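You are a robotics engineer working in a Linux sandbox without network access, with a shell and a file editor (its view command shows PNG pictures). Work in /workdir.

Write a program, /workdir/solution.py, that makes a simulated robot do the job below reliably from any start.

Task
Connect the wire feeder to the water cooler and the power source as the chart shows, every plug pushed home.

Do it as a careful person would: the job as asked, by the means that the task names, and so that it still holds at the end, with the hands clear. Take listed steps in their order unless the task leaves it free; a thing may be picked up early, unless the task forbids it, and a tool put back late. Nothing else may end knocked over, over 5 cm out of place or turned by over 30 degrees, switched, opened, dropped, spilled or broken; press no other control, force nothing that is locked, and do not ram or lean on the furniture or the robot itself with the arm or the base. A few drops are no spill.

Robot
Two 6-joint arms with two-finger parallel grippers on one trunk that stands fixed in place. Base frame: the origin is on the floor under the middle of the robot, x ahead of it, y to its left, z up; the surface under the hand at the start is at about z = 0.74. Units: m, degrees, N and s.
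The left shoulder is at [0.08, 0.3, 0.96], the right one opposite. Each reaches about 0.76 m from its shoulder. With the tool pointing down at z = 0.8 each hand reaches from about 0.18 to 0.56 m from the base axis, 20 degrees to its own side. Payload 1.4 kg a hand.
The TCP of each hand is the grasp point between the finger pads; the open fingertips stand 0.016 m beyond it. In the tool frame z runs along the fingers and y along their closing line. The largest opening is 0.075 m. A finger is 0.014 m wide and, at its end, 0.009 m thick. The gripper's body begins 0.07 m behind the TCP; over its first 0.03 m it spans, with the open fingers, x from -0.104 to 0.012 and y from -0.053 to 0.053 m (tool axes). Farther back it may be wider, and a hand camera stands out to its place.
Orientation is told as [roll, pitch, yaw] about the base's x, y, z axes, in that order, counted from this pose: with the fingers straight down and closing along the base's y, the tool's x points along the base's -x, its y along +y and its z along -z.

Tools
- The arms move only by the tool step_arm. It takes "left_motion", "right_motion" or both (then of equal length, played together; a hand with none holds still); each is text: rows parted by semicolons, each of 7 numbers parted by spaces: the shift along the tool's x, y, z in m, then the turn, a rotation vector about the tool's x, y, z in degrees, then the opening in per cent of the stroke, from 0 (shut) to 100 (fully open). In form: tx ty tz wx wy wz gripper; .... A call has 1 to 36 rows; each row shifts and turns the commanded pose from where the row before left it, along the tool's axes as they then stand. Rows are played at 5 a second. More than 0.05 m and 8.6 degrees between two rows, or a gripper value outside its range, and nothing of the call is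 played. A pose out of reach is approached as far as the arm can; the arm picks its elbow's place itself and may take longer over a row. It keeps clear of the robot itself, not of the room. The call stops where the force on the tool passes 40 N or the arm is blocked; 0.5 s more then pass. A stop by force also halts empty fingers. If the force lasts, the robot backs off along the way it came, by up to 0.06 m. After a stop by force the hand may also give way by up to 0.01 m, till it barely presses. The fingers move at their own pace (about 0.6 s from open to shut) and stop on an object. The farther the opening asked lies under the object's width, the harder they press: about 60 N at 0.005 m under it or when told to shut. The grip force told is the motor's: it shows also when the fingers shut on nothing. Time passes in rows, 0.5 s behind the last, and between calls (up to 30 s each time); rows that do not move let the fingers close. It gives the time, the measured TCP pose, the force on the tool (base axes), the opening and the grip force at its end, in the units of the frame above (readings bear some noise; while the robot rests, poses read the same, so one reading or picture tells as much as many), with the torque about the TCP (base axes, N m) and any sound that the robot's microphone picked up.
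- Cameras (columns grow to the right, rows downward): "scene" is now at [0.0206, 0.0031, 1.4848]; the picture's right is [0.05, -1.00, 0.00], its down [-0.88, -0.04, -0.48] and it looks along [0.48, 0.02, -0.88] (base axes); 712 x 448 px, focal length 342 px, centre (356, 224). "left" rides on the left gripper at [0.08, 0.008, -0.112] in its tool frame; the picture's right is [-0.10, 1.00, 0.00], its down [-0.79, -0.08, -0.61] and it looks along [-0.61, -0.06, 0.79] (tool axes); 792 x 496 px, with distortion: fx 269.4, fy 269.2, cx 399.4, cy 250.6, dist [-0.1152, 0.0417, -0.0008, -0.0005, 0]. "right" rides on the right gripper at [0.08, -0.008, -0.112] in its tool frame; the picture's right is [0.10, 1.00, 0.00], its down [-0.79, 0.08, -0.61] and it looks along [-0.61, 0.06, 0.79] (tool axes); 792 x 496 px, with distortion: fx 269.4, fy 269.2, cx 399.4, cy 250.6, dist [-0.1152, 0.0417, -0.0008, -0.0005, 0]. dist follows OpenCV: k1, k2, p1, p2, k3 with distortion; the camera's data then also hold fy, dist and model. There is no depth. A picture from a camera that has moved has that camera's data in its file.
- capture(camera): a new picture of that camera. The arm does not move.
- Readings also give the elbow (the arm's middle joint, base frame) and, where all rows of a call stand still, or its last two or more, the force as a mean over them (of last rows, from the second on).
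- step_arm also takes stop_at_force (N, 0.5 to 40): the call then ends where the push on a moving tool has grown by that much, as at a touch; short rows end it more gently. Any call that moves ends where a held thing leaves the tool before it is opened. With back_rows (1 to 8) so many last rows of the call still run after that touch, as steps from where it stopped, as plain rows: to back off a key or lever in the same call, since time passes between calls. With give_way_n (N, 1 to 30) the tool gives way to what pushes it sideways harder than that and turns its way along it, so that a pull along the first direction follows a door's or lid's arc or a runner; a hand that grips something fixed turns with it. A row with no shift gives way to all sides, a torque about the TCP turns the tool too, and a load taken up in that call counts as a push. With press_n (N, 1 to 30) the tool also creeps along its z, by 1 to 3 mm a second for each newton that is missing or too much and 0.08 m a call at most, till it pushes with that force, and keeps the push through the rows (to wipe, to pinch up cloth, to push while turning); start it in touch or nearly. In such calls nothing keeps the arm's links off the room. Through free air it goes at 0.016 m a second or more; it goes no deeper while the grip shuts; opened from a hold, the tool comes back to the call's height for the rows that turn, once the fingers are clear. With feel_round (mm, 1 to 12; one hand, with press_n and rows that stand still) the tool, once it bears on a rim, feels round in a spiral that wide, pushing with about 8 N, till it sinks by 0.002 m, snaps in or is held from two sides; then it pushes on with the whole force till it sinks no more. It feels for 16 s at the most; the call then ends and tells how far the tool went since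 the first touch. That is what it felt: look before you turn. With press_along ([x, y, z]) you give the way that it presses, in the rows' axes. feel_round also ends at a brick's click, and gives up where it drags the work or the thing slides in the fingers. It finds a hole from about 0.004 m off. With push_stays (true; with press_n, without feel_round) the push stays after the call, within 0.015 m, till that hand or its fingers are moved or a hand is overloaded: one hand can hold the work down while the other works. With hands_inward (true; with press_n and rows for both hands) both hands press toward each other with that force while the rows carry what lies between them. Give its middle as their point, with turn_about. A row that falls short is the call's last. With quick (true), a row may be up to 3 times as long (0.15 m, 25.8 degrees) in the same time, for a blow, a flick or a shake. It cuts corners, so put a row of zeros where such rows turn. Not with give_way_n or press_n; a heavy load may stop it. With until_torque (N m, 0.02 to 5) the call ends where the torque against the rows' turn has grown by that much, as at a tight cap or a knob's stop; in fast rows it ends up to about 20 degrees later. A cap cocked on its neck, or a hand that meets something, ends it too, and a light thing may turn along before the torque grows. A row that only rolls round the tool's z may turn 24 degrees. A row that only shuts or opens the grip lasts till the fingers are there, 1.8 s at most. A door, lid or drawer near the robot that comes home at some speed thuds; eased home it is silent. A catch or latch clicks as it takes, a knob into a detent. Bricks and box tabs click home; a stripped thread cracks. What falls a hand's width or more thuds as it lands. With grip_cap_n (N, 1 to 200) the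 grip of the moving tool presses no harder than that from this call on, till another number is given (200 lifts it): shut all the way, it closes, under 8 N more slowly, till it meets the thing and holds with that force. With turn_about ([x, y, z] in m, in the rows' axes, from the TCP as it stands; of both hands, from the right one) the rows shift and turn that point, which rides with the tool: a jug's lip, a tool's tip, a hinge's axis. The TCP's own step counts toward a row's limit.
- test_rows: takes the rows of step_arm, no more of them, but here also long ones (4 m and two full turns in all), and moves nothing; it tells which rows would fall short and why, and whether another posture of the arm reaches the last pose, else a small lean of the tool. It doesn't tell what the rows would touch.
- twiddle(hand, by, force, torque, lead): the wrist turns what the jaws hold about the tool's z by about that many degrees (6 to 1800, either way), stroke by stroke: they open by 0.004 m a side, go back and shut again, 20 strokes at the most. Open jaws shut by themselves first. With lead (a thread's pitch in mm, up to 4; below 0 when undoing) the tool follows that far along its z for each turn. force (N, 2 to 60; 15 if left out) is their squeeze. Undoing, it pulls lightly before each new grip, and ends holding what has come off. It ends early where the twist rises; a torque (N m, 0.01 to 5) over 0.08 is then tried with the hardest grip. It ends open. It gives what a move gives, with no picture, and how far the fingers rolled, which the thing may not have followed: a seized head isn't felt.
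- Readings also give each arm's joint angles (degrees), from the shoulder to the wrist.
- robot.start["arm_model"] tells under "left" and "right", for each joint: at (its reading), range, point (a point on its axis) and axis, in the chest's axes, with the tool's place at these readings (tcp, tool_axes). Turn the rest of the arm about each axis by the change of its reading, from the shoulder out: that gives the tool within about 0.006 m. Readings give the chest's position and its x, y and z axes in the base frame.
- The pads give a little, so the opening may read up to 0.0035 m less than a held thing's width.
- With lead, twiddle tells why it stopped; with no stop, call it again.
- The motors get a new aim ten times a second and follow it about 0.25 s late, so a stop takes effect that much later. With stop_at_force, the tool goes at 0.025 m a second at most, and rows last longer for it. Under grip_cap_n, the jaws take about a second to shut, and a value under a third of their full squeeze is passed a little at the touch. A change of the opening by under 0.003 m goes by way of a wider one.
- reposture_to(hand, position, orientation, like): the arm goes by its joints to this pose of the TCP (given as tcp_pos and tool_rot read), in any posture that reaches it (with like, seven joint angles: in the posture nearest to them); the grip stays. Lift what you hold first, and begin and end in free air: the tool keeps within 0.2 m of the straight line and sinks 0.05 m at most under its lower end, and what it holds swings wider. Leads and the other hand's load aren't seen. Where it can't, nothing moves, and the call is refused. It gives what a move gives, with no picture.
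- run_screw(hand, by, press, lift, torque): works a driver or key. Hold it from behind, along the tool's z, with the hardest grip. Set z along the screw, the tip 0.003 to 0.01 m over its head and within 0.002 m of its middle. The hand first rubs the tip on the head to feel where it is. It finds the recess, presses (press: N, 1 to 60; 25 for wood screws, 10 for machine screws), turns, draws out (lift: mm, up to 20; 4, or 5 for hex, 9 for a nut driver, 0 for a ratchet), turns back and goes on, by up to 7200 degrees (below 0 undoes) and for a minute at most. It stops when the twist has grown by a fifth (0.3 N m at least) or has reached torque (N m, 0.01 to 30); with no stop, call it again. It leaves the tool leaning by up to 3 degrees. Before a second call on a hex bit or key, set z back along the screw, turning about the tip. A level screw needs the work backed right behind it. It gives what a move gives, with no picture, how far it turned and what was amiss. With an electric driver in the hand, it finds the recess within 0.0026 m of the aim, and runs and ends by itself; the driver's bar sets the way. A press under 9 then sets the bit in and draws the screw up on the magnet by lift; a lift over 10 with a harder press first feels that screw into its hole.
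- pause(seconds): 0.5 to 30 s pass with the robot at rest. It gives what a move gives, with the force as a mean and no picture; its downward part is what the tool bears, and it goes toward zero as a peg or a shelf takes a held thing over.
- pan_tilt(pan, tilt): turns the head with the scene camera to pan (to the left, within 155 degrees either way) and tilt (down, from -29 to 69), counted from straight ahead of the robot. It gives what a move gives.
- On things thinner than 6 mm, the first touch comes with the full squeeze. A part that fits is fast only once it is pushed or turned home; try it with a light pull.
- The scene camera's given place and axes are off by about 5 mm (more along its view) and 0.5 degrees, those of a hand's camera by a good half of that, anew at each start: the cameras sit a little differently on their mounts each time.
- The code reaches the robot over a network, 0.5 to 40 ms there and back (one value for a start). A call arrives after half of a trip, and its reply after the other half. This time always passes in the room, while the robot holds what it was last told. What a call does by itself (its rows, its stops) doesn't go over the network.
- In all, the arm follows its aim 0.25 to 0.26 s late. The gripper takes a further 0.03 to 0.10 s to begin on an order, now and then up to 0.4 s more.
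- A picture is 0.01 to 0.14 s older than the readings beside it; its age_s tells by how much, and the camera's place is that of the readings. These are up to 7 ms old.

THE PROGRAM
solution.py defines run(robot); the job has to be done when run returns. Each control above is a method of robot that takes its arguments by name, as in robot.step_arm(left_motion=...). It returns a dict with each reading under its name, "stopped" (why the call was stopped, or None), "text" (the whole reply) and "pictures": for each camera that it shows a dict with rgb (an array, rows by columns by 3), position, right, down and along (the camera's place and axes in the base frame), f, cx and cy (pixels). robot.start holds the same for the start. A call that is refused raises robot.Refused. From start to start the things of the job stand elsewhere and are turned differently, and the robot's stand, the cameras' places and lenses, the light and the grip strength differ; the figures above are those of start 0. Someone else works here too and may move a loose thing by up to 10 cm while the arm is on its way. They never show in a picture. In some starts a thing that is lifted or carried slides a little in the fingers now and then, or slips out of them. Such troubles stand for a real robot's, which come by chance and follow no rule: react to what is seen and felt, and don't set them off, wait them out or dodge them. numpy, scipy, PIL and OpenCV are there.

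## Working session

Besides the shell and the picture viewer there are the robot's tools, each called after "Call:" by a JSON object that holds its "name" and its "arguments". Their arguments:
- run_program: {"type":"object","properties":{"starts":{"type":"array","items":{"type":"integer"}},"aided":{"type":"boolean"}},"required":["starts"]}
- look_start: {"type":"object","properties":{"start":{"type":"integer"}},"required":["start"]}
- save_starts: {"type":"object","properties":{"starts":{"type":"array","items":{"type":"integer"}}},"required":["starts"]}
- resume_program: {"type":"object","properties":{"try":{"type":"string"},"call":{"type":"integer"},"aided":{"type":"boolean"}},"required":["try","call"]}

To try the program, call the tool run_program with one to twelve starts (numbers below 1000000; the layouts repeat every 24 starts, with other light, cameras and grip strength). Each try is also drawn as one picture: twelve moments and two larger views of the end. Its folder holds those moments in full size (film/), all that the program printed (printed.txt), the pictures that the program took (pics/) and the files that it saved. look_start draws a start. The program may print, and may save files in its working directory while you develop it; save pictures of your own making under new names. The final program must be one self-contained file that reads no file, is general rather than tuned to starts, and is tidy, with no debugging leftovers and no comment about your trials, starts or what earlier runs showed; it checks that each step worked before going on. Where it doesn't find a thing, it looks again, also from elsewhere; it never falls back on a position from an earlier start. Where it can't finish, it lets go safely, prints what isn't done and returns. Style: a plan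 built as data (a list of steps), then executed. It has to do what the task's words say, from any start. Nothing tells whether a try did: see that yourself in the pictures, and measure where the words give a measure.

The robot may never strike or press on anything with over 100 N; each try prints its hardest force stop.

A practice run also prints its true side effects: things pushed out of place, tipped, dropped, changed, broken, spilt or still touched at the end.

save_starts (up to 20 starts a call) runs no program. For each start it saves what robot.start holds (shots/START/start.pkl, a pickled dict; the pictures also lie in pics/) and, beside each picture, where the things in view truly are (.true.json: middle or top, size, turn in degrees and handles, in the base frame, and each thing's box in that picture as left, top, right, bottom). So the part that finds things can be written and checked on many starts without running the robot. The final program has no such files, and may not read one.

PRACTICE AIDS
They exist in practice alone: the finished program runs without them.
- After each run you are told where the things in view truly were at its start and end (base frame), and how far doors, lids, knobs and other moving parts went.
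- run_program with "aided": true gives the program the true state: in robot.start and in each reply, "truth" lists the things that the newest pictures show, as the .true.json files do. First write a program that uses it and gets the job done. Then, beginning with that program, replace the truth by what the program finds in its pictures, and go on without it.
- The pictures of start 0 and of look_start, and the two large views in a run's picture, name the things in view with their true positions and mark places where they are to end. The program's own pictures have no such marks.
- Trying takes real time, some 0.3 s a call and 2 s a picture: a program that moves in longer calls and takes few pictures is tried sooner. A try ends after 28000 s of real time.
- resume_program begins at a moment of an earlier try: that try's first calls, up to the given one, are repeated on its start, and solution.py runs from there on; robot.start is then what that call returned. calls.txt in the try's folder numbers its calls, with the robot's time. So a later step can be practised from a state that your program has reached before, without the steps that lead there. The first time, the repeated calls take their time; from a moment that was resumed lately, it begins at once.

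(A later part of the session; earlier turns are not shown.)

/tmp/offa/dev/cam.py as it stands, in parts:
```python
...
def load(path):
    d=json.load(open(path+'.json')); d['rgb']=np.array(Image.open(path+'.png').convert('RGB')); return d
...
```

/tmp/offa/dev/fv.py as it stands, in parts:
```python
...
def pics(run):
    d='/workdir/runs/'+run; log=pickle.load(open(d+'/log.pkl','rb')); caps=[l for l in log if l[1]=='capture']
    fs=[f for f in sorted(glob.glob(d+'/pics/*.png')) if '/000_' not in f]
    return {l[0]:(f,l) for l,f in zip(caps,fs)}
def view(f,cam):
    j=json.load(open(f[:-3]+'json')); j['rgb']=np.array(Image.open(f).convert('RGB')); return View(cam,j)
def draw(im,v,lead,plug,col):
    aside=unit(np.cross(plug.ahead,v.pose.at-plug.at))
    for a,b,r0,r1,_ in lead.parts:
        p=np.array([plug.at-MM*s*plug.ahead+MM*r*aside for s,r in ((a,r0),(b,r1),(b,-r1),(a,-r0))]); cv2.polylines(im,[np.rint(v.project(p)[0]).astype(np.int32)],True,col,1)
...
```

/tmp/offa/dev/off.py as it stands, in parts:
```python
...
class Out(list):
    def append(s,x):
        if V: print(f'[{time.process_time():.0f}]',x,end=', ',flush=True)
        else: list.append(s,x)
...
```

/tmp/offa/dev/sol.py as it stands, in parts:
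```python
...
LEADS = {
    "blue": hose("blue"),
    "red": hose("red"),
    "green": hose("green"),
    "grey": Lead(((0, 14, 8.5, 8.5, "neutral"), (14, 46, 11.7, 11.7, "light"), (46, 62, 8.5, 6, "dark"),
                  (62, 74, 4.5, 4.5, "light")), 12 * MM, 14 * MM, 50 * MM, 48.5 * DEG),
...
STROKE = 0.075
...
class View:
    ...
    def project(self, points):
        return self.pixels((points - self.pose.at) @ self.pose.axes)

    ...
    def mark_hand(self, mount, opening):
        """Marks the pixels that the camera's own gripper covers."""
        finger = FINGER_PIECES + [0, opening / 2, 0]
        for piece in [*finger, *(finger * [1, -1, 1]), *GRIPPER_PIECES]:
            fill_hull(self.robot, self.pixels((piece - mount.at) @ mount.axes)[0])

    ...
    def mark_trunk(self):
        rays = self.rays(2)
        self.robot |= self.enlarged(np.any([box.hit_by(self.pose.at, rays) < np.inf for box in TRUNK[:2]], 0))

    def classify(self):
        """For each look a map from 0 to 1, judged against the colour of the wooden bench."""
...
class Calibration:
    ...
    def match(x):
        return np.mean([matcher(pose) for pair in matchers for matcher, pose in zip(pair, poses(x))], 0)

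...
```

```bash
cd /workdir; cat src/p2_view.py; grep -n "" runs/030_start2/log.txt | sed -n '/\[247 /,/\[268 /p' | cut -c1-200; ls runs/030_start2/pics | sed -n 60,100p | tr '\n' ' '
```

```text
# ------------------------------------------------------------------------------ pictures

# Corners (mm, tool frame, from the pad) of the two convex pieces of a finger, and of the gripper.
FINGER_PIECES = MM * np.array([
    [(-7, 0, 14), (6, 0, 15), (6, 3, 15), (-7, 3, 14), (-26, 0, -14), (7, 0, -14), (7, 7, -14), (-26, 7, -14)],
    [(-26, 0, -14), (7, 0, -14), (7, 7, -14), (-26, 7, -14), (-55, 0, -56), (9, 0, -56), (9, 26, -56), (-55, 26, -56)]])
GRIPPER_PIECES = MM * np.array([grid((-60, 8), (-46, 46), (-86, -66)), grid((-75, -14), (-32, 32), (-170, -84))])
FINGER_OUTLINE = MM * np.array([(-38.5, 0, -32), (-7, 0, 13.8), (6, 0, 14.6), (6, 2.7, 14.6), (7, 6.9, -13.6),
                                (7.5, 18.2, -42)])
RANDOM = np.random.default_rng(0)


def sample(image, uv):
    uv = np.asarray(uv, np.float32)
    flat = uv.reshape(-1, 2)
    rows = np.resize(flat, (-(-len(flat) // 1024), 1024, 2))
    out = cv2.remap(image, rows, None, cv2.INTER_LINEAR, borderMode=cv2.BORDER_REPLICATE)
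    return out.reshape((-1,) + image.shape[2:])[:len(flat)].reshape(uv.shape[:-1] + image.shape[2:])


def ramp(value, low, high):
    return np.clip((value - low) / (high - low), 0, 1)


def smooth(image, reach):
    small = cv2.resize(image, None, fx=0.25, fy=0.25, interpolation=cv2.INTER_AREA)
    return cv2.resize(cv2.GaussianBlur(small, (0, 0), reach / 4), image.shape[::-1])


def fill_hull(mask, uv, value=1):
    hull = cv2.convexHull(np.rint(np.clip(uv, -4000, 4000) * 16).astype(np.int32))
    cv2.fillConvexPoly(mask, hull, value, cv2.LINE_8, 4)


class View:
    """A picture with its camera's lens and pose (x right, y down, z along the view)."""

    def __init__(self, camera, picture):
        self.camera = camera
        self.rgb = np.asarray(picture["rgb"], np.float32)
        self.size = np.array(self.rgb.shape[1::-1])
        self.focal = np.array([picture["f"], picture.get("fy", picture["f"])])
        self.centre = np.array([picture["cx"], picture["cy"]]) - 0.5
        self.lens = np.array(picture.get("dist", np.zeros(5)), float)
        axes = np.array([picture["right"], picture["down"], picture["along"]], float).T
        self.read = self.pose = Pose(np.array(picture["position"], float), Rotation.from_matrix(axes).as_matrix())
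        self.shade = cv2.GaussianBlur(np.log(self.rgb.min(2) + 25), (0, 0), 0.7)
        self.robot = np.zeros(self.rgb.shape[:2], np.uint8)
        self.looks = {}

    def pixels(self, local):
        """Where points given in the camera's frame fall, and whether that is inside the picture."""
        flat = local[..., :2] / np.maximum(local[..., 2:], 0.005)
        r2 = np.minimum((flat ** 2).sum(-1, keepdims=True), 5)
        k1, k2, p1, p2 = self.lens[:4]
        skew = np.array([p2, p1])
        bent = flat * (1 + k1 * r2 + k2 * r2 ** 2 + 2 * (flat @ skew)[..., None]) + skew * r2
        uv = bent * self.focal + self.centre
        return uv, (local[..., 2] > 0.02) & (uv > 2).all(-1) & (uv < self.size - 3).all(-1)

    def project(self, points):
        return self.pixels((points - self.pose.at) @ self.pose.axes)

    def rays_at(self, uv):
        matrix = np.array([[self.focal[0], 0, self.centre[0]], [0, self.focal[1], self.centre[1]], [0, 0, 1]])
        flat = cv2.undistortPoints(np.asarray(uv, float).reshape(-1, 1, 2), matrix, self.lens).reshape(uv.shape)
        return np.concatenate([flat, np.ones_like(flat[..., :1])], -1) @ self.pose.axes.T

    def rays(self, step):
        """The direction of every step-th pixel's ray."""
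        return self.rays_at(np.dstack(np.meshgrid(*((np.arange(n // step) + 0.5) * step - 0.5 for n in self.size))))

    def enlarged(self, small):
        return cv2.resize(small.astype(np.uint8), tuple(int(n) for n in self.size), interpolation=cv2.INTER_NEAREST)

    def mark_hand(self, mount, opening):
        """Marks the pixels that the camera's own gripper covers."""
        finger = FINGER_PIECES + [0, opening / 2, 0]
        for piece in [*finger, *(finger * [1, -1, 1]), *GRIPPER_PIECES]:
            fill_hull(self.robot, self.pixels((piece - mount.at) @ mount.axes)[0])

    def mark_balls(self, centres, radii):
        local = (centres - self.pose.at) @ self.pose.axes
        for uv, depth, radius in zip(self.pixels(local)[0], local[:, 2], radii):
            if depth > 0.05 and np.abs(uv).max() < 2000:
                cv2.circle(self.robot, (int(uv[0]), int(uv[1])), int(self.focal[0] * radius / depth), 1, -1)

    def mark_trunk(self):
        rays = self.rays(2)
        self.robot |= self.enlarged(np.any([box.hit_by(self.pose.at, rays) < np.inf for box in TRUNK[:2]], 0))

    def classify(self):
        """For each look a map from 0 to 1, judged against the colour of the wooden bench."""
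        logs = np.log(cv2.GaussianBlur(self.rgb, (0, 0), 0.6) + 10)
        tint = np.dstack([logs[..., 0] - logs[..., 1], logs[..., 2] - logs[..., 1], logs[..., 1]])
        rays = self.rays(4)
        ground = self.pose.at + rays * ((TABLE - self.pose.at[2]) / np.minimum(rays[..., 2:], -1e-3))
        near = (np.hypot(ground[..., 0] - 0.3, ground[..., 1]) < 0.55) & (self.robot[2::4, 2::4] == 0)
        bench = tint[2::4, 2::4][near if near.sum() > 200 else self.robot[2::4, 2::4] == 0]
        wood = np.array([0.17, -0.28, 5.0])
        for width in (0.15, 0.1, 0.06):
            close = np.hypot(*(bench - wood)[:, :2].T) < width
            if close.sum() > 20:
                wood = np.median(bench[close], 0)
        red, blue, bright = np.moveaxis(tint - wood.astype(np.float32), -1, 0)
        woody = ramp(np.hypot(red, blue), 0.17, 0.08)
        reach = self.focal[0] * (0.025 if self.camera == "scene" else 0.06)
        bright = bright - smooth(bright * woody ** 4, reach) / (smooth(woody ** 4, reach) + 0.01)
        speck = cv2.getStructuringElement(cv2.MORPH_ELLIPSE, (5, 5))
        bluish = ramp(blue - 0.5 * red, 0.38, 0.72) * ramp(red, -0.1, -0.25)
        colourless = ramp(np.hypot(red + 0.1, blue - 0.15), 0.3, 0.2) * ramp(cv2.dilate(bluish, speck), 0.7, 0.3)
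        neutral = colourless * ramp(blue - red - 0.25 * np.minimum(bright + 0.2, 0), 0.07, 0.22)
        dark = cv2.morphologyEx(ramp(bright, -0.05, -0.3) * neutral, cv2.MORPH_CLOSE, speck)
        self.looks = {
            "red": ramp(red, 0.2, 0.6) * ramp(blue, -0.45, -0.2),
            "green": ramp(red + 0.5 * blue, -0.2, -0.55) * ramp(red, -0.2, -0.45) * ramp(blue, 0.2, 0.0),
            "blue": bluish,
            "brass": ramp(blue, -0.08, -0.3) * ramp(np.abs(red), 0.45, 0.25),
            "light": neutral * (1 - dark),
            "dark": neutral * dark,
            "neutral": neutral,
            "wood": woody * ramp(bright, -0.9, -0.55),
        }
        contrast = self.shade - smooth(self.shade, reach)
        self.looks.update(paper=ramp(contrast, -0.05, 0.2), ink=ramp(contrast, -0.05, -0.4))

    def evidence(self, hidden, doubt):
        """For each look, a map that is positive where a pixel has it and 0 where it is hidden."""
        return {look: np.where(hidden, np.float32(0), share - doubt) for look, share in self.looks.items()}


def climb(score, starts, spread, rounds=7, keep=12, brood=25):
    """Searches for the highest score, from many starts and then ever closer round the best."""
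    crowd = np.atleast_2d(starts)
    for shrink in 0.65 ** np.arange(rounds):
        best = crowd[np.argsort(-score(crowd))[:keep]]
        young = np.repeat(best, brood * keep // len(best), 0)
        crowd = np.vstack([best, young + shrink * RANDOM.normal(size=young.shape) * spread])
    marks = score(crowd)
    return crowd[np.argmax(marks)], marks.max()


def outline(corners, step):
    """Points along a line through the corners, each with a second one a little farther on."""
    points = []
    for a, b in zip(corners[:-1], corners[1:]):
        count = max(1, round(np.linalg.norm(b - a) / step))
        at = a + (np.arange(count)[:, None] + 0.5) / count * (b - a)
        points.append(np.stack([at, at + 0.01 * step * unit(b - a)], 1))
    return np.vstack(points)


def edge_normals(view, edges):
    """The edges' pixels, the normals from their dark side to their bright side, and which are in view."""
    uv, inside = view.pixels(edges)
    along = unit(uv[:, 1] - uv[:, 0] + 1e-12)
    return uv[:, 0], np.stack([-along[:, 1], along[:, 0]], -1), inside[:, 0]


def fit_edges(view, edges_at, information, x, spans, hidden=None):
    """Finds the x that lays the model edges_at(x) on the picture's edges; x's prior is about zero.

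    Returns x, the information on it, and the numbers of edge points that match and that are in view.
    """
    for span in spans:
        uv, normal, usable = edge_normals(view, edges_at(x))
        if hidden is not None:
            usable &= sample(hidden, uv) == 0
        offsets = np.arange(-span - 1, span + 1.01, 0.5)
        profile = sample(view.shade, uv[:, None] + normal[:, None] * offsets[:, None])
        rise, offsets = profile[:, 2:] - profile[:, :-2], offsets[2:-2]
        peak = np.argmax(rise[:, 1:-1] * np.exp(-0.5 * (offsets / span) ** 2), 1)
        before, top, after = (rise[np.arange(len(uv)), peak + k] for k in range(3))
        found = usable & (top > 0.04) & (top >= before) & (top >= after)
        shift = offsets[peak] + 0.25 * (before - after) / np.minimum(before - 2 * top + after, -1e-6)

        def misfit(at):
            return (((view.pixels(edges_at(at)[:, 0])[0] - uv) * normal).sum(1) - shift)[found]

        error = misfit(x)
        slope = np.stack([(misfit(x + 1e-5 * e) - error) / 1e-5 for e in np.eye(len(x))], 1)
        for _ in range(4):
            weight = 0.5 / (1 + (error / (0.4 * span)) ** 2) ** 2
            total = information + slope.T @ (slope * weight[:, None])
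            step = np.linalg.solve(total, -slope.T @ (weight * error) - information @ x)
            x, error = x + step, error + slope @ step
    return x, total, int((np.abs(error) < 0.9).sum()), int(usable.sum())


90:[247 414s] take R
91:[249 419s] fit 1 m0.75 moved [-4.3 15.1 -4. ] [3.8 2.1] tilt 4.0 b1.3  T(5 -2.2 -3.3) tilt 2
92:[251 422s] fit 1 m0.76 moved [-11.5  13.3  13.3] [ 2.5 -1.5] tilt 3.1 b-0.2  T(12 2.3 -10.7) tilt 3
93:[253 425s] fit 1 m0.78 moved [-9.6 17.3  6.3] [ 2.6 -0.1] tilt 2.5 b3.6  T(11 1.3 -10.2) tilt 3
94:[255 428s] fit 1 m0.77 moved [-8.7 17.3  5.4] [ 3.2 -0.1] tilt 3.1 b2.7  T(11 1.3 -9.3) tilt 3
95:[261 434s] fit 3 m0.71 moved [ 8.   2.9 -5.8] [-3.9  1.2] tilt 1.0 b-0.7 TTT T(2 -1.3 -3.5) tilt 3
96:[263 440s] shut 0.0222
97:[264 440s] rise -12.0
98:[264 440s] !! Setback: the plug does not lie right between the fingers
99:[267 448s] hoist L
100:[267 448s] carry L 6/+13@31 h59 r-120
101:[268 452s] take R
147_right.png 159_left.json 159_left.png 161_left.json 161_left.png 163_left.json 163_left.png 165_left.json 165_left.png 167_left.json 167_left.png 170_left.json 170_left.png 172_left.json 172_left.png 174_left.json 174_left.png 176_left.json 176_left.png 178_left.json 178_left.png 180_left.json 180_left.png 185_left.json 185_left.png 192_right.json 192_right.png 194_right.json 194_right.png 196_right.json 196_right.png 198_right.json 198_right.png 200_right.json 200_right.png 203_right.json 203_right.png 205_right.json 205_right.png 207_right.json 207_right.png 
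```

```bash
cd /workdir; python3 - <<'E'
import cv2,glob,numpy as np
L=[('2',261),('2',264),('10',283),('10',269),('5',578),('20',388),('4',484),('22',250)]
T=[]
for s,n in L:
    f=glob.glob(f'runs/030_start{s}/pics/{n:03d}_*.png')
    if not f: print('no',s,n); continue
    im=cv2.imread(f[0])[:400,96:696].copy(); cv2.putText(im,f'{s}:{n}',(5,22),0,0.7,(0,255,255),2); T.append(im)
while len(T)%3: T.append(0*T[0])
cv2.imwrite('dev/g.png',np.vstack([np.hstack(T[i:i+3]) for i in range(0,len(T),3)]))
E
```

```text
no 2 261
no 2 264
no 10 283
no 10 269
no 5 578
no 20 388
no 4 484
no 22 250Traceback (most recent call last):
  File "<stdin>", line 9, in <module>
    return _nx.concatenate(arrs, 0, dtype=dtype, casting=casting)
           ~~~~~~~~~~~~~~~^^^^^^^^^^^^^^^^^^^^^^^^^^^^^^^^^^^^^^^
ValueError: need at least one array to concatenate
```

View /workdir/dev/g.png

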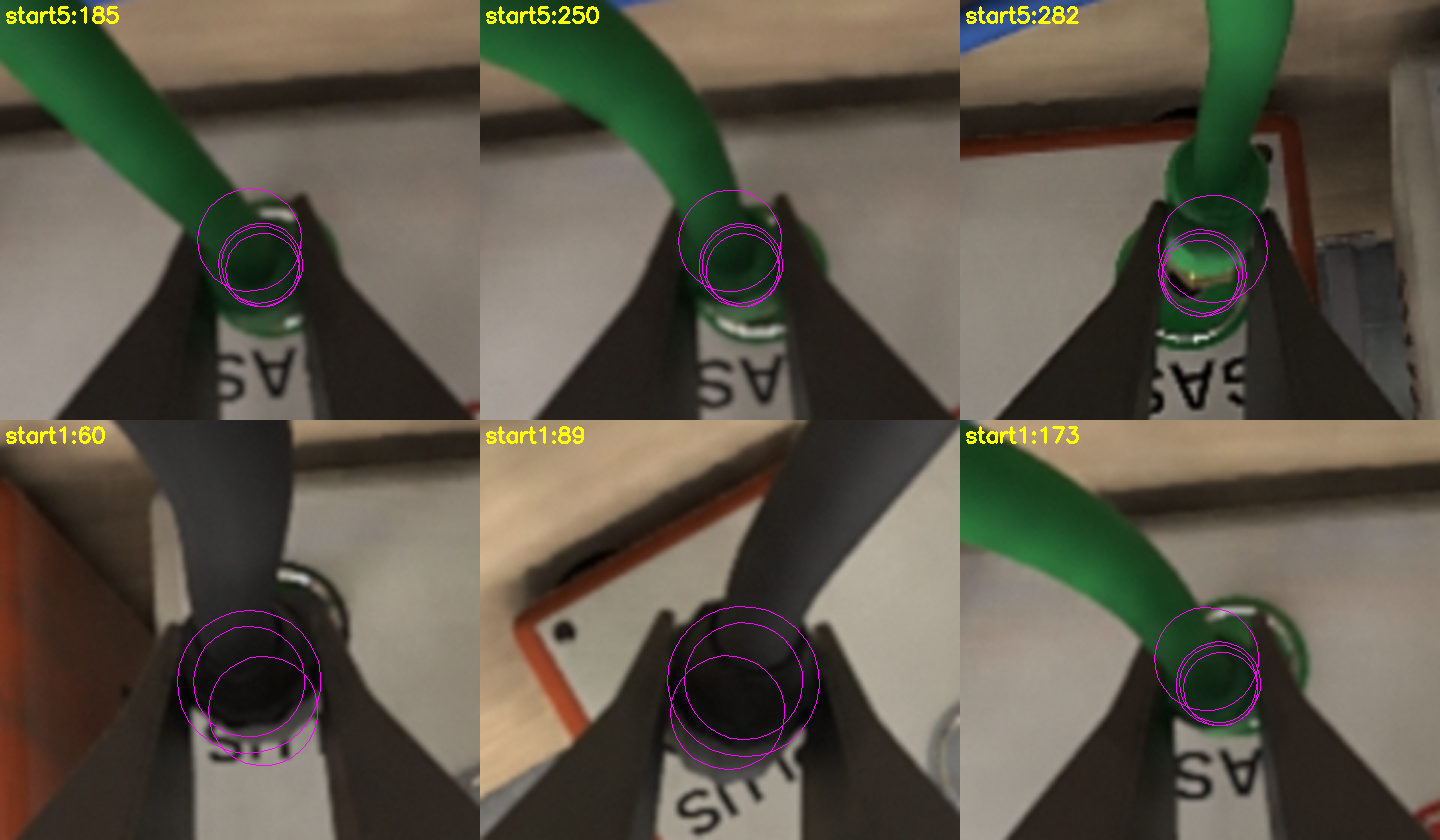

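```bash
cd /workdir; cat dev/fv.py; cat > dev/mc.py <<'E'
"""mc.py run start:call ... : montage of the pictures taken at those calls (or the last before)"""
from fv import *
T=[]; A=[a for a in sys.argv[1:] if a[0]!='-']; full='-w' in sys.argv
for a in A[1:]:
    s,n=a.split(':'); P=pics(f'{A[0]}_start{s}'); k=max(k for k in P if k<=int(n)); im=cv2.imread(P[k][0])
    if 'scene' in P[k][0]: im=cv2.resize(im[90:350,160:550],(600,400),interpolation=cv2.INTER_CUBIC)
    elif full: im=cv2.resize(im,(600,400),interpolation=cv2.INTER_AREA)
    else: im=im[:400,96:696].copy()
    cv2.putText(im,f'{s}:{k}',(5,22),0,0.7,(0,255,255),2); T.append(im)
while len(T)%3: T.append(0*T[0])
cv2.imwrite('/workdir/dev/g.png',np.vstack([np.hstack(T[i:i+3]) for i in range(0,len(T),3)]))
E
cd dev; python3 mc.py 030 2:261 2:264 10:283 10:269 5:578 20:388 4:484 22:250 2:771
```

```text
"""fv.py run calls...: hanging fits drawn on their pictures"""
import sys; sys.path.insert(0,'/workdir/dev')
import glob,json,pickle,sol
from sol import *
from PIL import Image
def pics(run):
    d='/workdir/runs/'+run; log=pickle.load(open(d+'/log.pkl','rb')); caps=[l for l in log if l[1]=='capture']
    fs=[f for f in sorted(glob.glob(d+'/pics/*.png')) if '/000_' not in f]
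    return {l[0]:(f,l) for l,f in zip(caps,fs)}
def view(f,cam):
    j=json.load(open(f[:-3]+'json')); j['rgb']=np.array(Image.open(f).convert('RGB')); return View(cam,j)
def draw(im,v,lead,plug,col):
    aside=unit(np.cross(plug.ahead,v.pose.at-plug.at))
    for a,b,r0,r1,_ in lead.parts:
        p=np.array([plug.at-MM*s*plug.ahead+MM*r*aside for s,r in ((a,r0),(b,r1),(b,-r1),(a,-r0))]); cv2.polylines(im,[np.rint(v.project(p)[0]).astype(np.int32)],True,col,1)
if __name__=='__main__':
    P=pics(sys.argv[1]); T=[]
    for n in map(int,sys.argv[2:]):
        colour,guess,plug,pose,cam,mount,tool=pickle.load(open(f'/workdir/runs/{sys.argv[1]}/fit_{n:03d}.pkl','rb'))[:7]
        v=view(P[n][0],cam); v.pose=pose; im=v.rgb[...,::-1].astype(np.uint8).copy()
        draw(im,v,LEADS[colour],guess,(0,255,255)); draw(im,v,LEADS[colour],plug,(255,0,255)); im=im[:,150:650].copy()
        cv2.putText(im,str(n),(5,22),0,0.7,(0,255,255),2); T.append(im)
    while len(T)%3: T.append(0*T[0])
    cv2.imwrite('/workdir/dev/g.png',np.vstack([np.hstack(T[i:i+3]) for i in range(0,len(T),3)]))
```

View /workdir/dev/g.png

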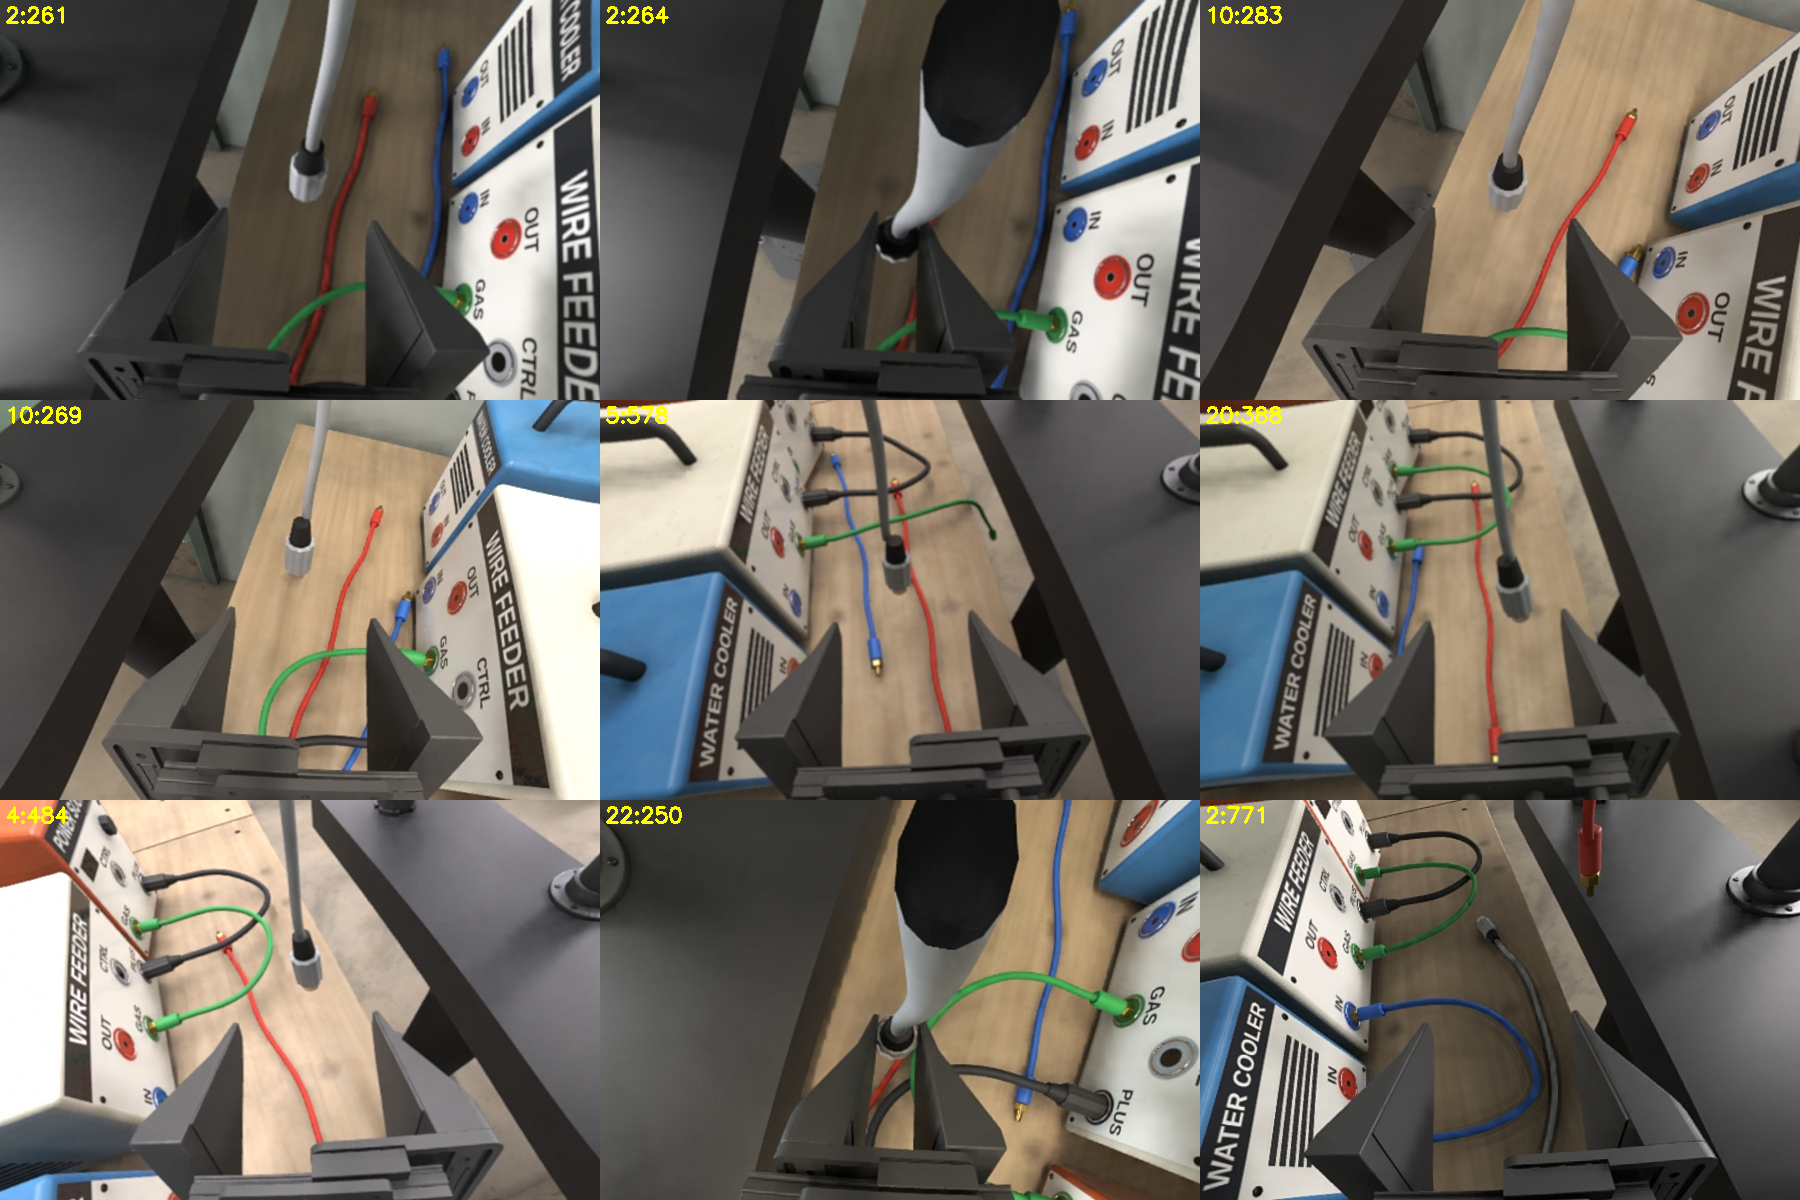

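```bash
cd /workdir/dev; cat > gs.py <<'E'
"""saved hanging fits, rebuilt"""
from fv import *
import re
PC={}
def case(run,n):
    P=PC.setdefault(run,None) or PC.__setitem__(run,pics(run)) or PC[run]
    colour,guess,plug,pose,cam,mount,tool,views=pickle.load(open(f'/workdir/runs/{run}/fit_{n:03d}.pkl','rb')); V=[]
    for k,pose,raw,_ in views:
        v=view(P[k][0],cam); v.pose=pose; v.mark_trunk(); v.mark_hand(mount[cam],STROKE); v.classify(); V.append(v)
    tr=[t for t in P[n][1][3].get('truth',[]) if t['name']==colour+' plug']
    c=min((np.array(t['centre']) for t in tr),key=lambda c:c[2]) if tr else None
    return colour,guess,plug,V,c
def cases(pat,colour=None):
    out=[]
    for f in sorted(glob.glob(f'/workdir/runs/{pat}/fit_*.pkl')):
        d=pickle.load(open(f,'rb'))
        if colour in(None,d[0]): out.append((f.split('/')[-2],int(f[-7:-4]),len(d[-1])))
    return out
if __name__=='__main__':
    T=[]
    for a in sys.argv[2:]:
        s,n=a.split(':'); colour,guess,plug,V,c=case(f'{sys.argv[1]}_start{s}',int(n)); v=V[-1]
        u,w=np.rint(v.project(c)[0]).astype(int); w=max(w,110); sl=np.s_[w-110:w+60,u-60:u+60]
        im=v.rgb[...,::-1].astype(np.uint8).copy(); m=np.dstack([v.looks['dark'],v.looks['light'],v.looks['wood']*0.5])*255
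        im2=im.copy(); draw(im2,v,LEADS[colour],plug,(255,0,255))
        T.append(cv2.resize(np.vstack([im[sl],m.astype(np.uint8)[sl],im2[sl]]),None,fx=1.8,fy=1.8))
    cv2.imwrite('g.png',np.hstack(T))
E
python3 gs.py 030 2:261 10:283 10:269 10:312 5:578 20:388 4:484 22:247
```

```text
Traceback (most recent call last):
  File "/workdir/dev/gs.py", line 22, in <module>
    s,n=a.split(':'); colour,guess,plug,V,c=case(f'{sys.argv[1]}_start{s}',int(n)); v=V[-1]
                                            ~~~~^^^^^^^^^^^^^^^^^^^^^^^^^^^^^^^^^^
  File "/workdir/dev/gs.py", line 7, in case
    colour,guess,plug,pose,cam,mount,tool,views=pickle.load(open(f'/workdir/runs/{run}/fit_{n:03d}.pkl','rb')); V=[]
                                                            ~~~~^^^^^^^^^^^^^^^^^^^^^^^^^^^^^^^^^^^^^^^^^^^^^
FileNotFoundError: [Errno 2] No such file or directory: '/workdir/runs/030_start22/fit_247.pkl'
```

View /workdir/dev/g.png

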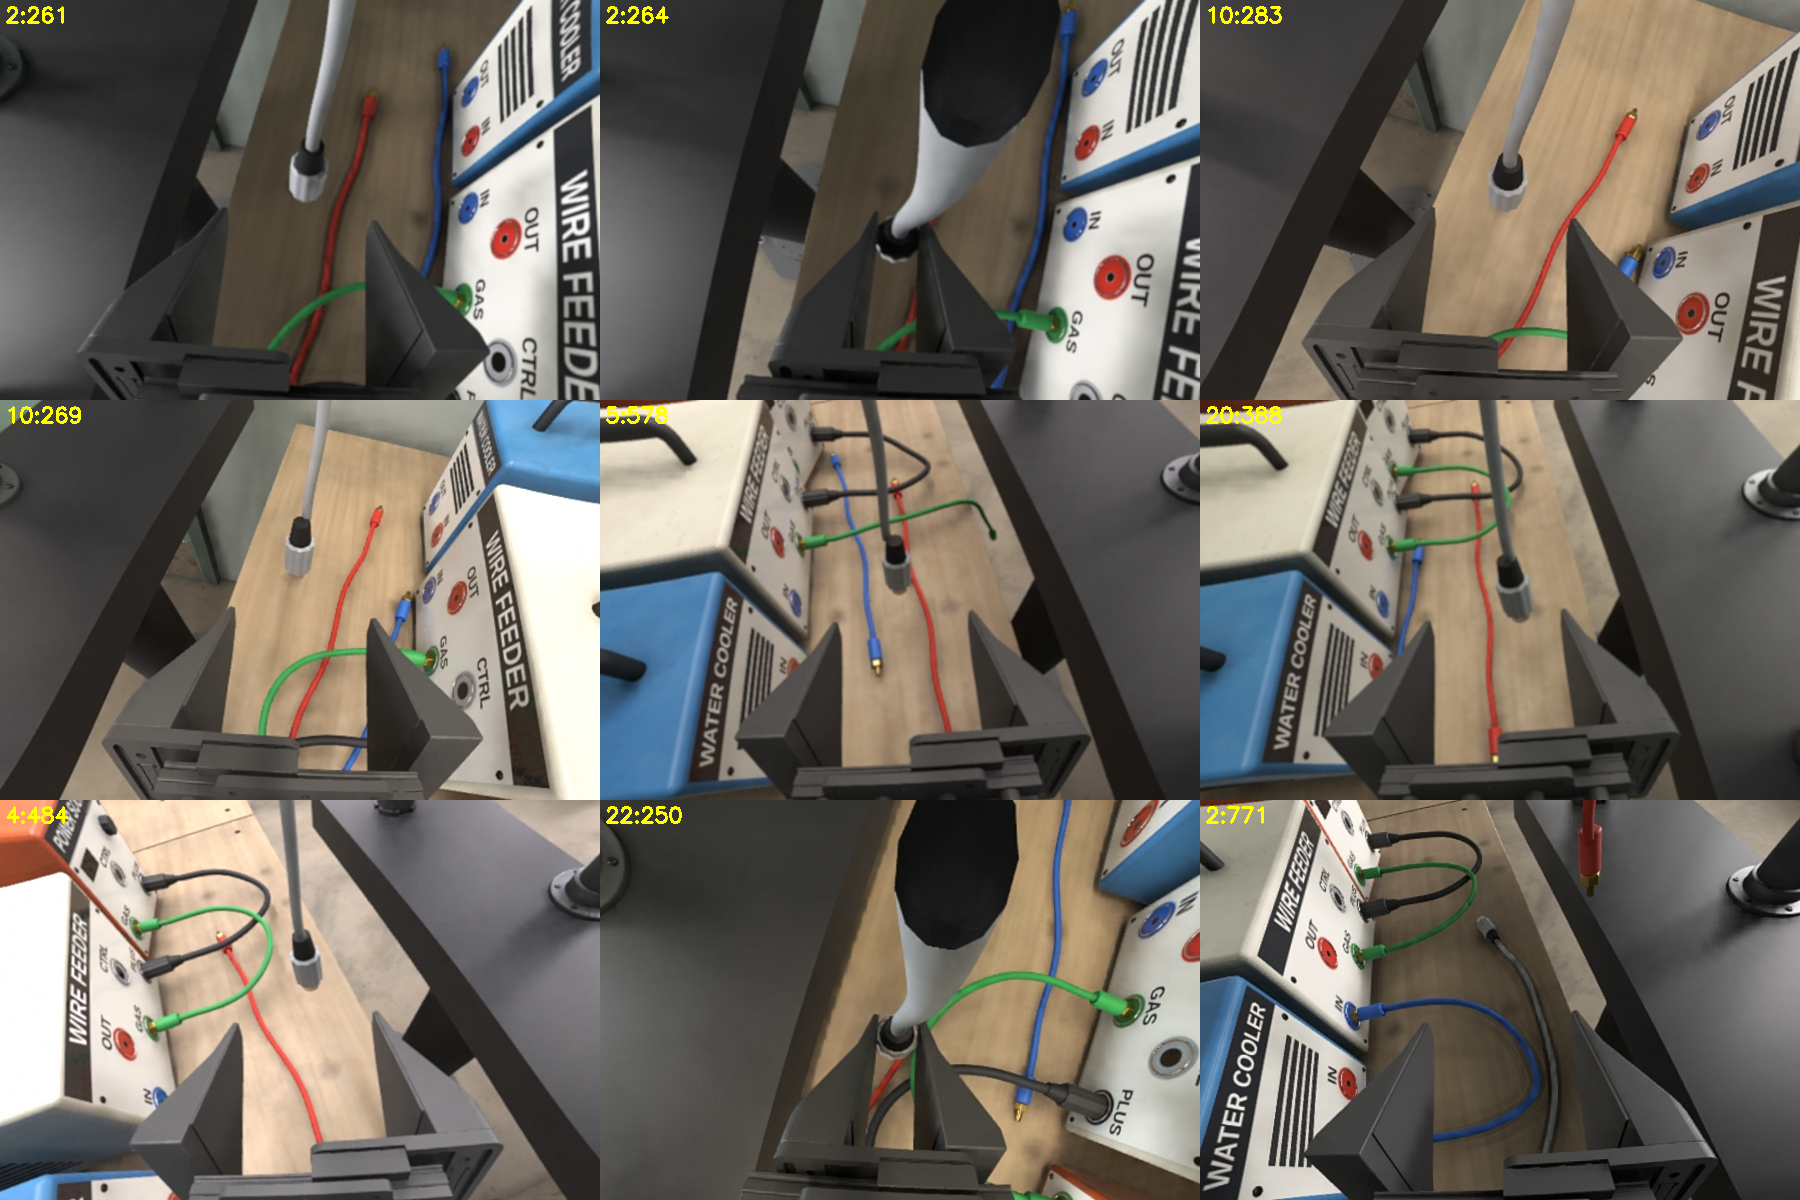

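```bash
cd /workdir/dev; python3 gs.py 030 2:261 10:283 10:269 10:312 5:578 20:388 4:484 22:245 || ls ../runs/030_start22/fit_2*
```

```text
(no output)
```

View /workdir/dev/g.png

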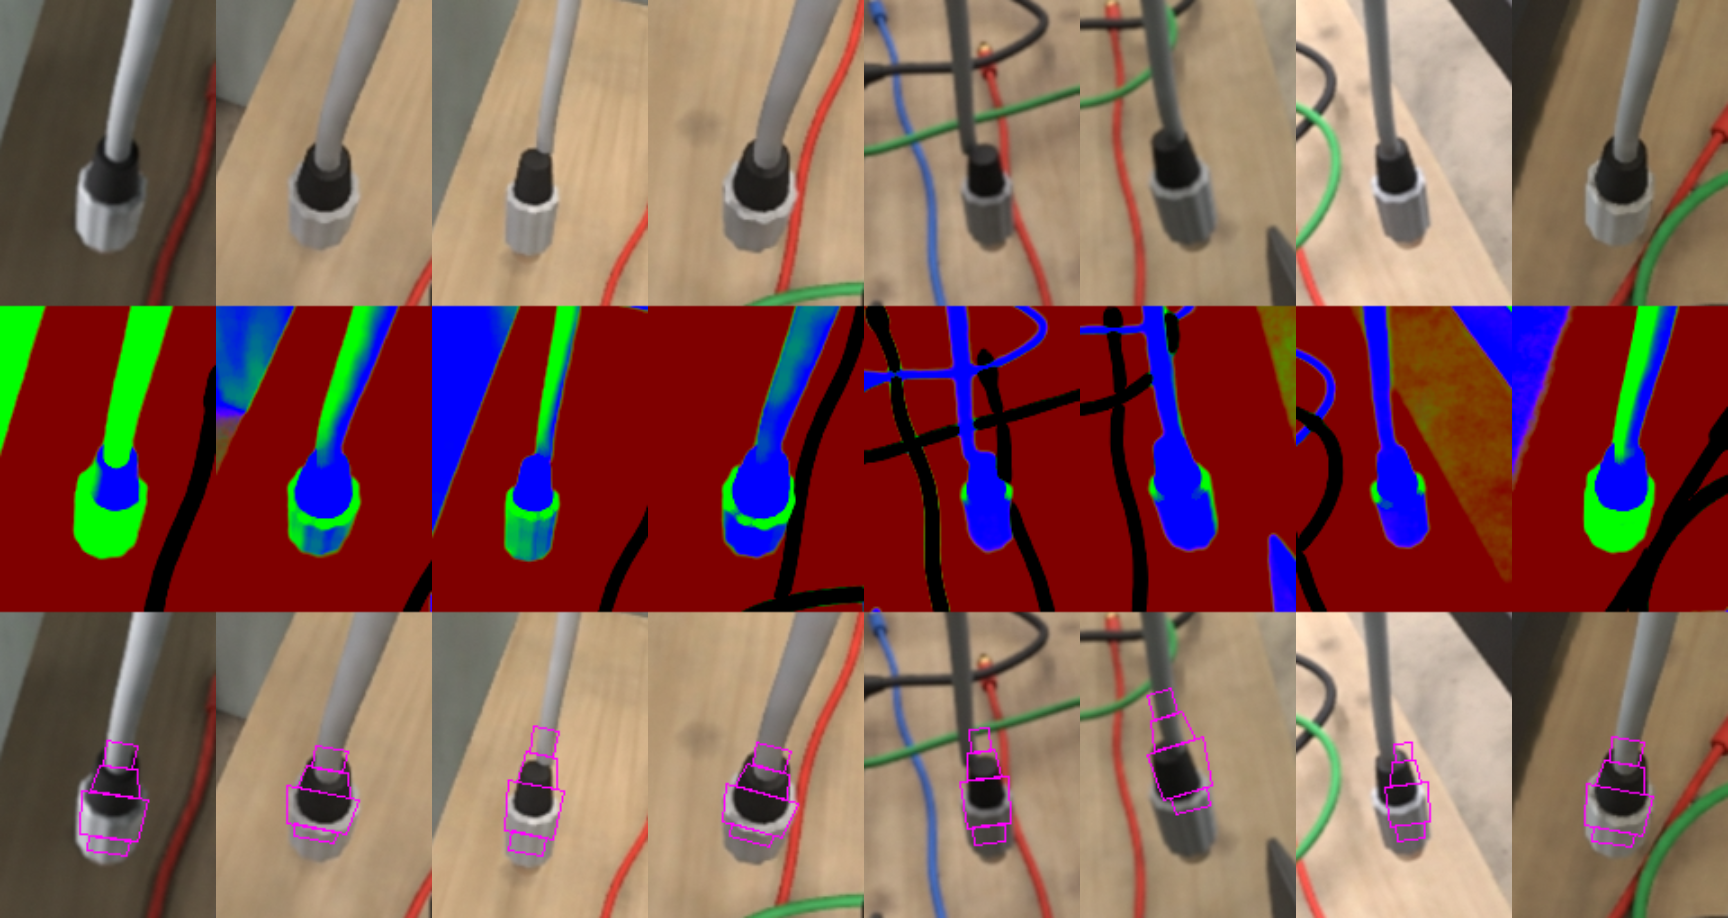

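```bash
cd /workdir; python3 - <<'E'
import re,glob
for d in sorted(glob.glob('runs/030*')+glob.glob('runs/029*')):
    rise={}; side=None; col=None
    for l in open(d+'/log.txt'):
        m=re.match(r'\[(\d+) (\d+)s\] (.*)',l)
        if not m: continue
        s=m[3].strip(); w=s.split()
        if w[0]=='==': col=w[1]
        if w[0]=='take': side=w[1]
        if w[0]=='fit' and w[1]=='3': ft=s[s.find('T('):].split(' tilt')[0] if 'T(' in s else ''
        if w[0]=='rise': rise[side]=(w[1],ft)
        if w[0]=='hold' : rise[w[1][0]]=('bench','')
        if w[0]=='push': p=f"{d[5:].replace('_start',':')} {m[1]} {col} {w[1]} r{w[3]} ^{rise.get(w[1][0],('',''))[0]} fit{rise.get(w[1][0],('',''))[1]} push"+(s[s.find('T('):] if 'T(' in s else '')
        if w[0]=='tips':
            t=re.findall(r'\[(\S+) (\S+) (\S+):.*? =(\S+)\]',s); print(p,'rim',w[2],f'x{len(t)}','last',t[-1][1:] if t else '')
E
```

```text
029:1 60 black Lf r0 ^bench fit pushT(3 2.1 -4.6) tilt 91 rim -0.2 x2 last ('1.2', '3.5', '19.4')
029:1 89 black Rp r35 ^ fit pushT(-4 0.4 0.7) tilt 95 rim 4.9 x3 last ('2.4', '-0.9', '15.7')
029:1 173 green Lf r0 ^bench fit pushT(2 2.1 3.2) tilt 89 rim -2.1 x3 last ('-0.6', '-0.7', '12.3')
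029:1 202 green Rp r0 ^ fit pushT(2 0.6 2.2) tilt 86 rim -1.3 x1 last ('-0.7', '1.6', '11.7')
029:2 174 green Lf r0 ^bench fit pushT(4 0.7 1.3) tilt 91 rim -2.9 x2 last ('3.0', '-1.6', '13.0')
029:2 199 green Rp r0 ^bench fit pushT(2 -1.9 0.3) tilt 89 rim -2.3 x1 last ('0.0', '0.1', '12.5')
029:3 53 black Lf r0 ^bench fit pushT(-2 -0.5 2.3) tilt 89 rim 5.4 x2 last ('2.6', '0.4', '18.6')
029:3 86 black Rp r35 ^ fit pushT(-2 -1.5 -1.3) tilt 90 rim 3.7 x1 last ('0.0', '1.8', '18.3')
029:3 157 green Lf r0 ^bench fit pushT(2 -0.4 2.4) tilt 91 rim -2.6 x2 last ('0.8', '-1.5', '11.9')
029:3 184 green Rp r20 ^ fit pushT(1 -1.5 0.8) tilt 88 rim -0.6 x1 last ('0.1', '0.8', '11.3')
029:5 52 black Lf r-5 ^bench fit pushT(1 0.3 3.1) tilt 91 rim 2.6 x1 last ('1.5', '-1.0', '18.7')
029:5 82 black Rp r35 ^ fit pushT(1 0.0 -0.7) tilt 93 rim -0.7 x1 last ('-0.1', '2.3', '16.7')
029:5 185 green Lf r0 ^bench fit pushT(-2 0.2 6.0) tilt 92 rim 2.2 x10 last ('4.9', '-0.1', '-0.1')
029:5 250 green Lf r0 ^bench fit pushT(-2 0.7 3.3) tilt 91 rim 3.5 x3 last ('2.9', '-1.4', '11.9')
029:5 282 green Rp r10 ^bench fit pushT(2 -0.0 -8.4) tilt 99 rim -1.9 x2 last ('-2.2', '0.9', '7.3')
030:10 59 black Lf r-15 ^-0.8 fitT(-2 -1.3 3.0) pushT(-2 -0.4 3.8) tilt 93 rim 4.6 x4 last ('0.3', '-2.8', '19.7')
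030:10 97 black Rp r35 ^-3.8 fitT(-1 0.1 -1.6) pushT(2 -1.2 -4.1) tilt 89 rim -3.7 x8 last ('-2.9', '5.1', '15.4')
030:10 198 green Lf r0 ^0.2 fitT(-2 0.2 3.4) pushT(0 -0.1 4.7) tilt 91 rim -0.9 x3 last ('-0.0', '-0.8', '12.1')
030:10 230 green Rp r0 ^-3.2 fitT(1 -0.6 -0.6) pushT(0 -1.1 0.5) tilt 90 rim -1.8 x2 last ('-0.6', '0.3', '12.4')
030:10 700 blue Rf r0 ^-1.0 fitT(-3 -0.1 0.6) pushT(-2 -0.4 3.7) tilt 90 rim 3.2 x2 last ('-0.8', '-0.9', '11.2')
030:10 730 blue Lc r0 ^0.4 fitT(-4 -0.7 4.2) pushT(-3 -0.0 0.6) tilt 85 rim 3.8 x1 last ('0.4', '1.0', '11.2')
030:10 803 red Rf r0 ^-1.4 fitT(-2 0.1 0.5) pushT(1 0.7 1.8) tilt 89 rim -0.8 x1 last ('0.3', '1.6', '11.1')
030:10 825 red Lc r0 ^-0.6 fitT(-0 -1.0 2.7) pushT(2 0.8 2.6) tilt 91 rim -0.9 x1 last ('0.1', '0.5', '12.0')
030:2 65 black Lf r-15 ^-5.8 fitT(1 1.3 0.1) pushT(2 0.5 -2.2) tilt 91 rim -0.0 x1 last ('2.6', '0.2', '19.3')
030:2 90 black Rp r35 ^-3.0 fitT(-13 -0.1 3.9) pushT(-13 0.5 -2.9) tilt 90 rim 13.1 x1 last ('-0.2', '1.9', '17.2')
030:2 187 green Lf r0 ^-0.6 fitT(1 1.6 0.7) pushT(4 0.2 2.3) tilt 89 rim -3.2 x1 last ('2.2', '0.8', '14.3')
030:2 212 green Rp r0 ^-3.0 fitT(4 0.5 -2.2) pushT(3 -0.9 0.2) tilt 96 rim -4.6 x2 last ('1.2', '-0.6', '12.4')
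030:2 683 blue Rf r0 ^-1.8 fitT(1 -0.6 0.1) pushT(1 -0.6 -1.9) tilt 89 rim -1.7 x1 last ('-0.7', '1.0', '10.9')
030:2 708 blue Lc r0 ^-0.4 fitT(-2 1.0 2.1) pushT(-0 -0.9 3.0) tilt 89 rim -1.7 x2 last ('0.4', '-0.7', '11.5')
030:20 96 black Lf r0 ^-0.8 fitT(-1 -0.4 3.3) pushT(2 0.9 2.7) tilt 91 rim 0.4 x1 last ('2.3', '0.1', '19.6')
030:20 123 black Rp r35 ^0.6 fitT(-1 1.1 0.4) pushT(-2 1.3 3.2) tilt 90 rim 1.0 x2 last ('0.6', '-1.0', '18.0')
030:20 208 green Lf r0 ^-1.0 fitT(-0 0.9 3.2) pushT(0 0.7 3.3) tilt 90 rim 1.4 x5 last ('3.5', '-2.8', '13.6')
030:20 245 green Rp r5 ^-1.2 fitT(2 0.8 -1.7) pushT(2 0.4 -0.1) tilt 89 rim -2.1 x1 last ('-1.0', '2.0', '13.3')
030:22 67 black Lf r0 ^-2.8 fitT(-1 -0.8 -1.0) pushT(2 -0.1 -0.6) tilt 88 rim -0.3 x1 last ('2.0', '-0.2', '18.1')
030:22 93 black Rp r40 ^-2.4 fitT(3 0.7 0.5) pushT(5 -0.9 -0.4) tilt 90 rim -2.3 x1 last ('-0.2', '1.1', '17.6')
030:22 171 green Lf r0 ^-1.4 fitT(-2 0.7 1.2) pushT(2 0.4 2.9) tilt 89 rim -1.4 x3 last ('0.9', '-1.2', '12.1')
030:22 203 green Rp r0 ^-2.6 fitT(2 0.3 0.7) pushT(4 0.3 -0.5) tilt 88 rim -2.7 x1 last ('0.6', '0.6', '14.5')
030:22 584 blue Rf r10 ^-1.6 fitT(-2 1.3 2.1) pushT(-1 1.0 -0.1) tilt 93 rim 3.8 x2 last ('-1.8', '-0.2', '12.9')
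030:22 615 blue Lc r0 ^-1.6 fitT(-2 -0.1 0.7) pushT(-3 0.2 3.6) tilt 90 rim -0.2 x2 last ('0.8', '0.4', '11.6')
030:22 693 red Rf r0 ^0.6 fitT(-5 1.6 3.5) pushT(-4 1.0 1.6) tilt 90 rim 6.2 x5 last ('-1.0', '-1.6', '11.4')
030:22 730 red Lc r0 ^-1.6 fitT(-1 0.8 -1.6) pushT(0 -0.3 3.9) tilt 97 rim -2.6 x10 last ('-2.8', '-0.8', '0.6')
030:4 59 black Lf r-15 ^-3.2 fitT(-2 2.6 -0.4) pushT(-2 -0.5 2.9) tilt 94 rim 2.4 x1 last ('1.0', '-1.1', '18.9')
030:4 88 black Rp r40 ^-2.6 fitT(3 -2.0 0.6) pushT(-0 -0.8 -2.5) tilt 80 rim -1.2 x10 last ('1.9', '-3.2', '-0.1')
030:4 146 black Rp r35 ^bench fit pushT(1 -0.8 1.0) tilt 91 rim -3.0 x1 last ('1.2', '0.8', '16.2')
030:4 292 green Lf r0 ^-0.8 fitT(-0 3.4 0.9) pushT(-0 0.8 3.9) tilt 89 rim -1.7 x2 last ('2.3', '-1.1', '14.0')
030:4 319 green Rp r0 ^-0.8 fitT(4 -3.6 -1.5) pushT(2 -1.6 -0.4) tilt 92 rim -4.8 x2 last ('-0.9', '-0.4', '13.1')
030:4 668 blue Rf r0 ^-0.8 fitT(-2 -3.1 1.8) pushT(-4 -0.4 1.0) tilt 92 rim 1.5 x4 last ('-1.0', '-1.2', '12.3')
030:4 701 blue Lc r0 ^-2.0 fitT(-4 2.4 2.2) pushT(-6 -1.0 4.3) tilt 92 rim 1.1 x10 last ('3.3', '5.7', '-0.0')
030:4 757 blue Lc r0 ^bench fit pushT(-3 -0.6 1.5) tilt 93 rim -1.5 x3 last ('-1.6', '0.0', '10.7')
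030:4 857 red Rf r0 ^-0.6 fitT(1 -2.9 0.5) pushT(-2 -0.5 -0.2) tilt 91 rim -0.6 x1 last ('-1.5', '-0.2', '11.5')
030:5 60 black Lf r-5 ^0.0 fitT(-2 -1.1 1.8) pushT(0 -0.2 4.3) tilt 91 rim 3.4 x8 last ('5.2', '-2.6', '18.8')
030:5 110 black Rp r45 ^4.6 fitT(-1 1.1 1.7) pushT(0 -0.2 7.0) tilt 93 rim -0.0 x10 last ('-3.5', '1.8', '0.5')
030:5 172 black Rp r35 ^bench fit pushT(6 0.3 3.3) tilt 90 rim -5.5 x1 last ('0.8', '0.8', '17.2')
030:5 247 green Lf r0 ^-1.2 fitT(-1 -0.9 2.0) pushT(-1 0.7 4.0) tilt 91 rim 1.7 x9 last ('2.0', '-4.5', '13.6')
030:5 297 green Rp r5 ^0.4 fitT(-2 -0.6 0.7) pushT(-1 0.4 1.9) tilt 99 rim 1.3 x9 last ('-1.6', '-4.1', '7.5')
030:5 365 green Rp r5 ^bench fit pushT(-2 1.2 9.2) tilt 114 rim 3.8 x10 last ('1.7', '-5.8', '0.4')
030:5 433 green Rp r5 ^bench fit pushT(1 -0.4 5.0) tilt 101 rim -0.4 x10 last ('3.4', '0.8', '0.1')
030:5 490 green Rp r10 ^bench fit pushT(0 -0.6 4.3) tilt 99 rim 0.2 x10 last ('3.0', '3.4', '0.2')
030:5 746 blue Rf r0 ^-2.4 fitT(-1 0.5 0.8) pushT(2 0.7 0.4) tilt 93 rim -0.8 x1 last ('-0.4', '0.7', '10.8')
030:5 773 blue Lc r0 ^-0.2 fitT(-3 -0.4 2.8) pushT(-3 -0.3 5.0) tilt 92 rim 1.7 x9 last ('-1.0', '-2.4', '13.2')
030:5 880 red Rf r0 ^-0.6 fitT(-2 -0.2 0.3) pushT(0 1.2 0.1) tilt 88 rim 0.8 x2 last ('-1.0', '2.7', '11.5')
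```

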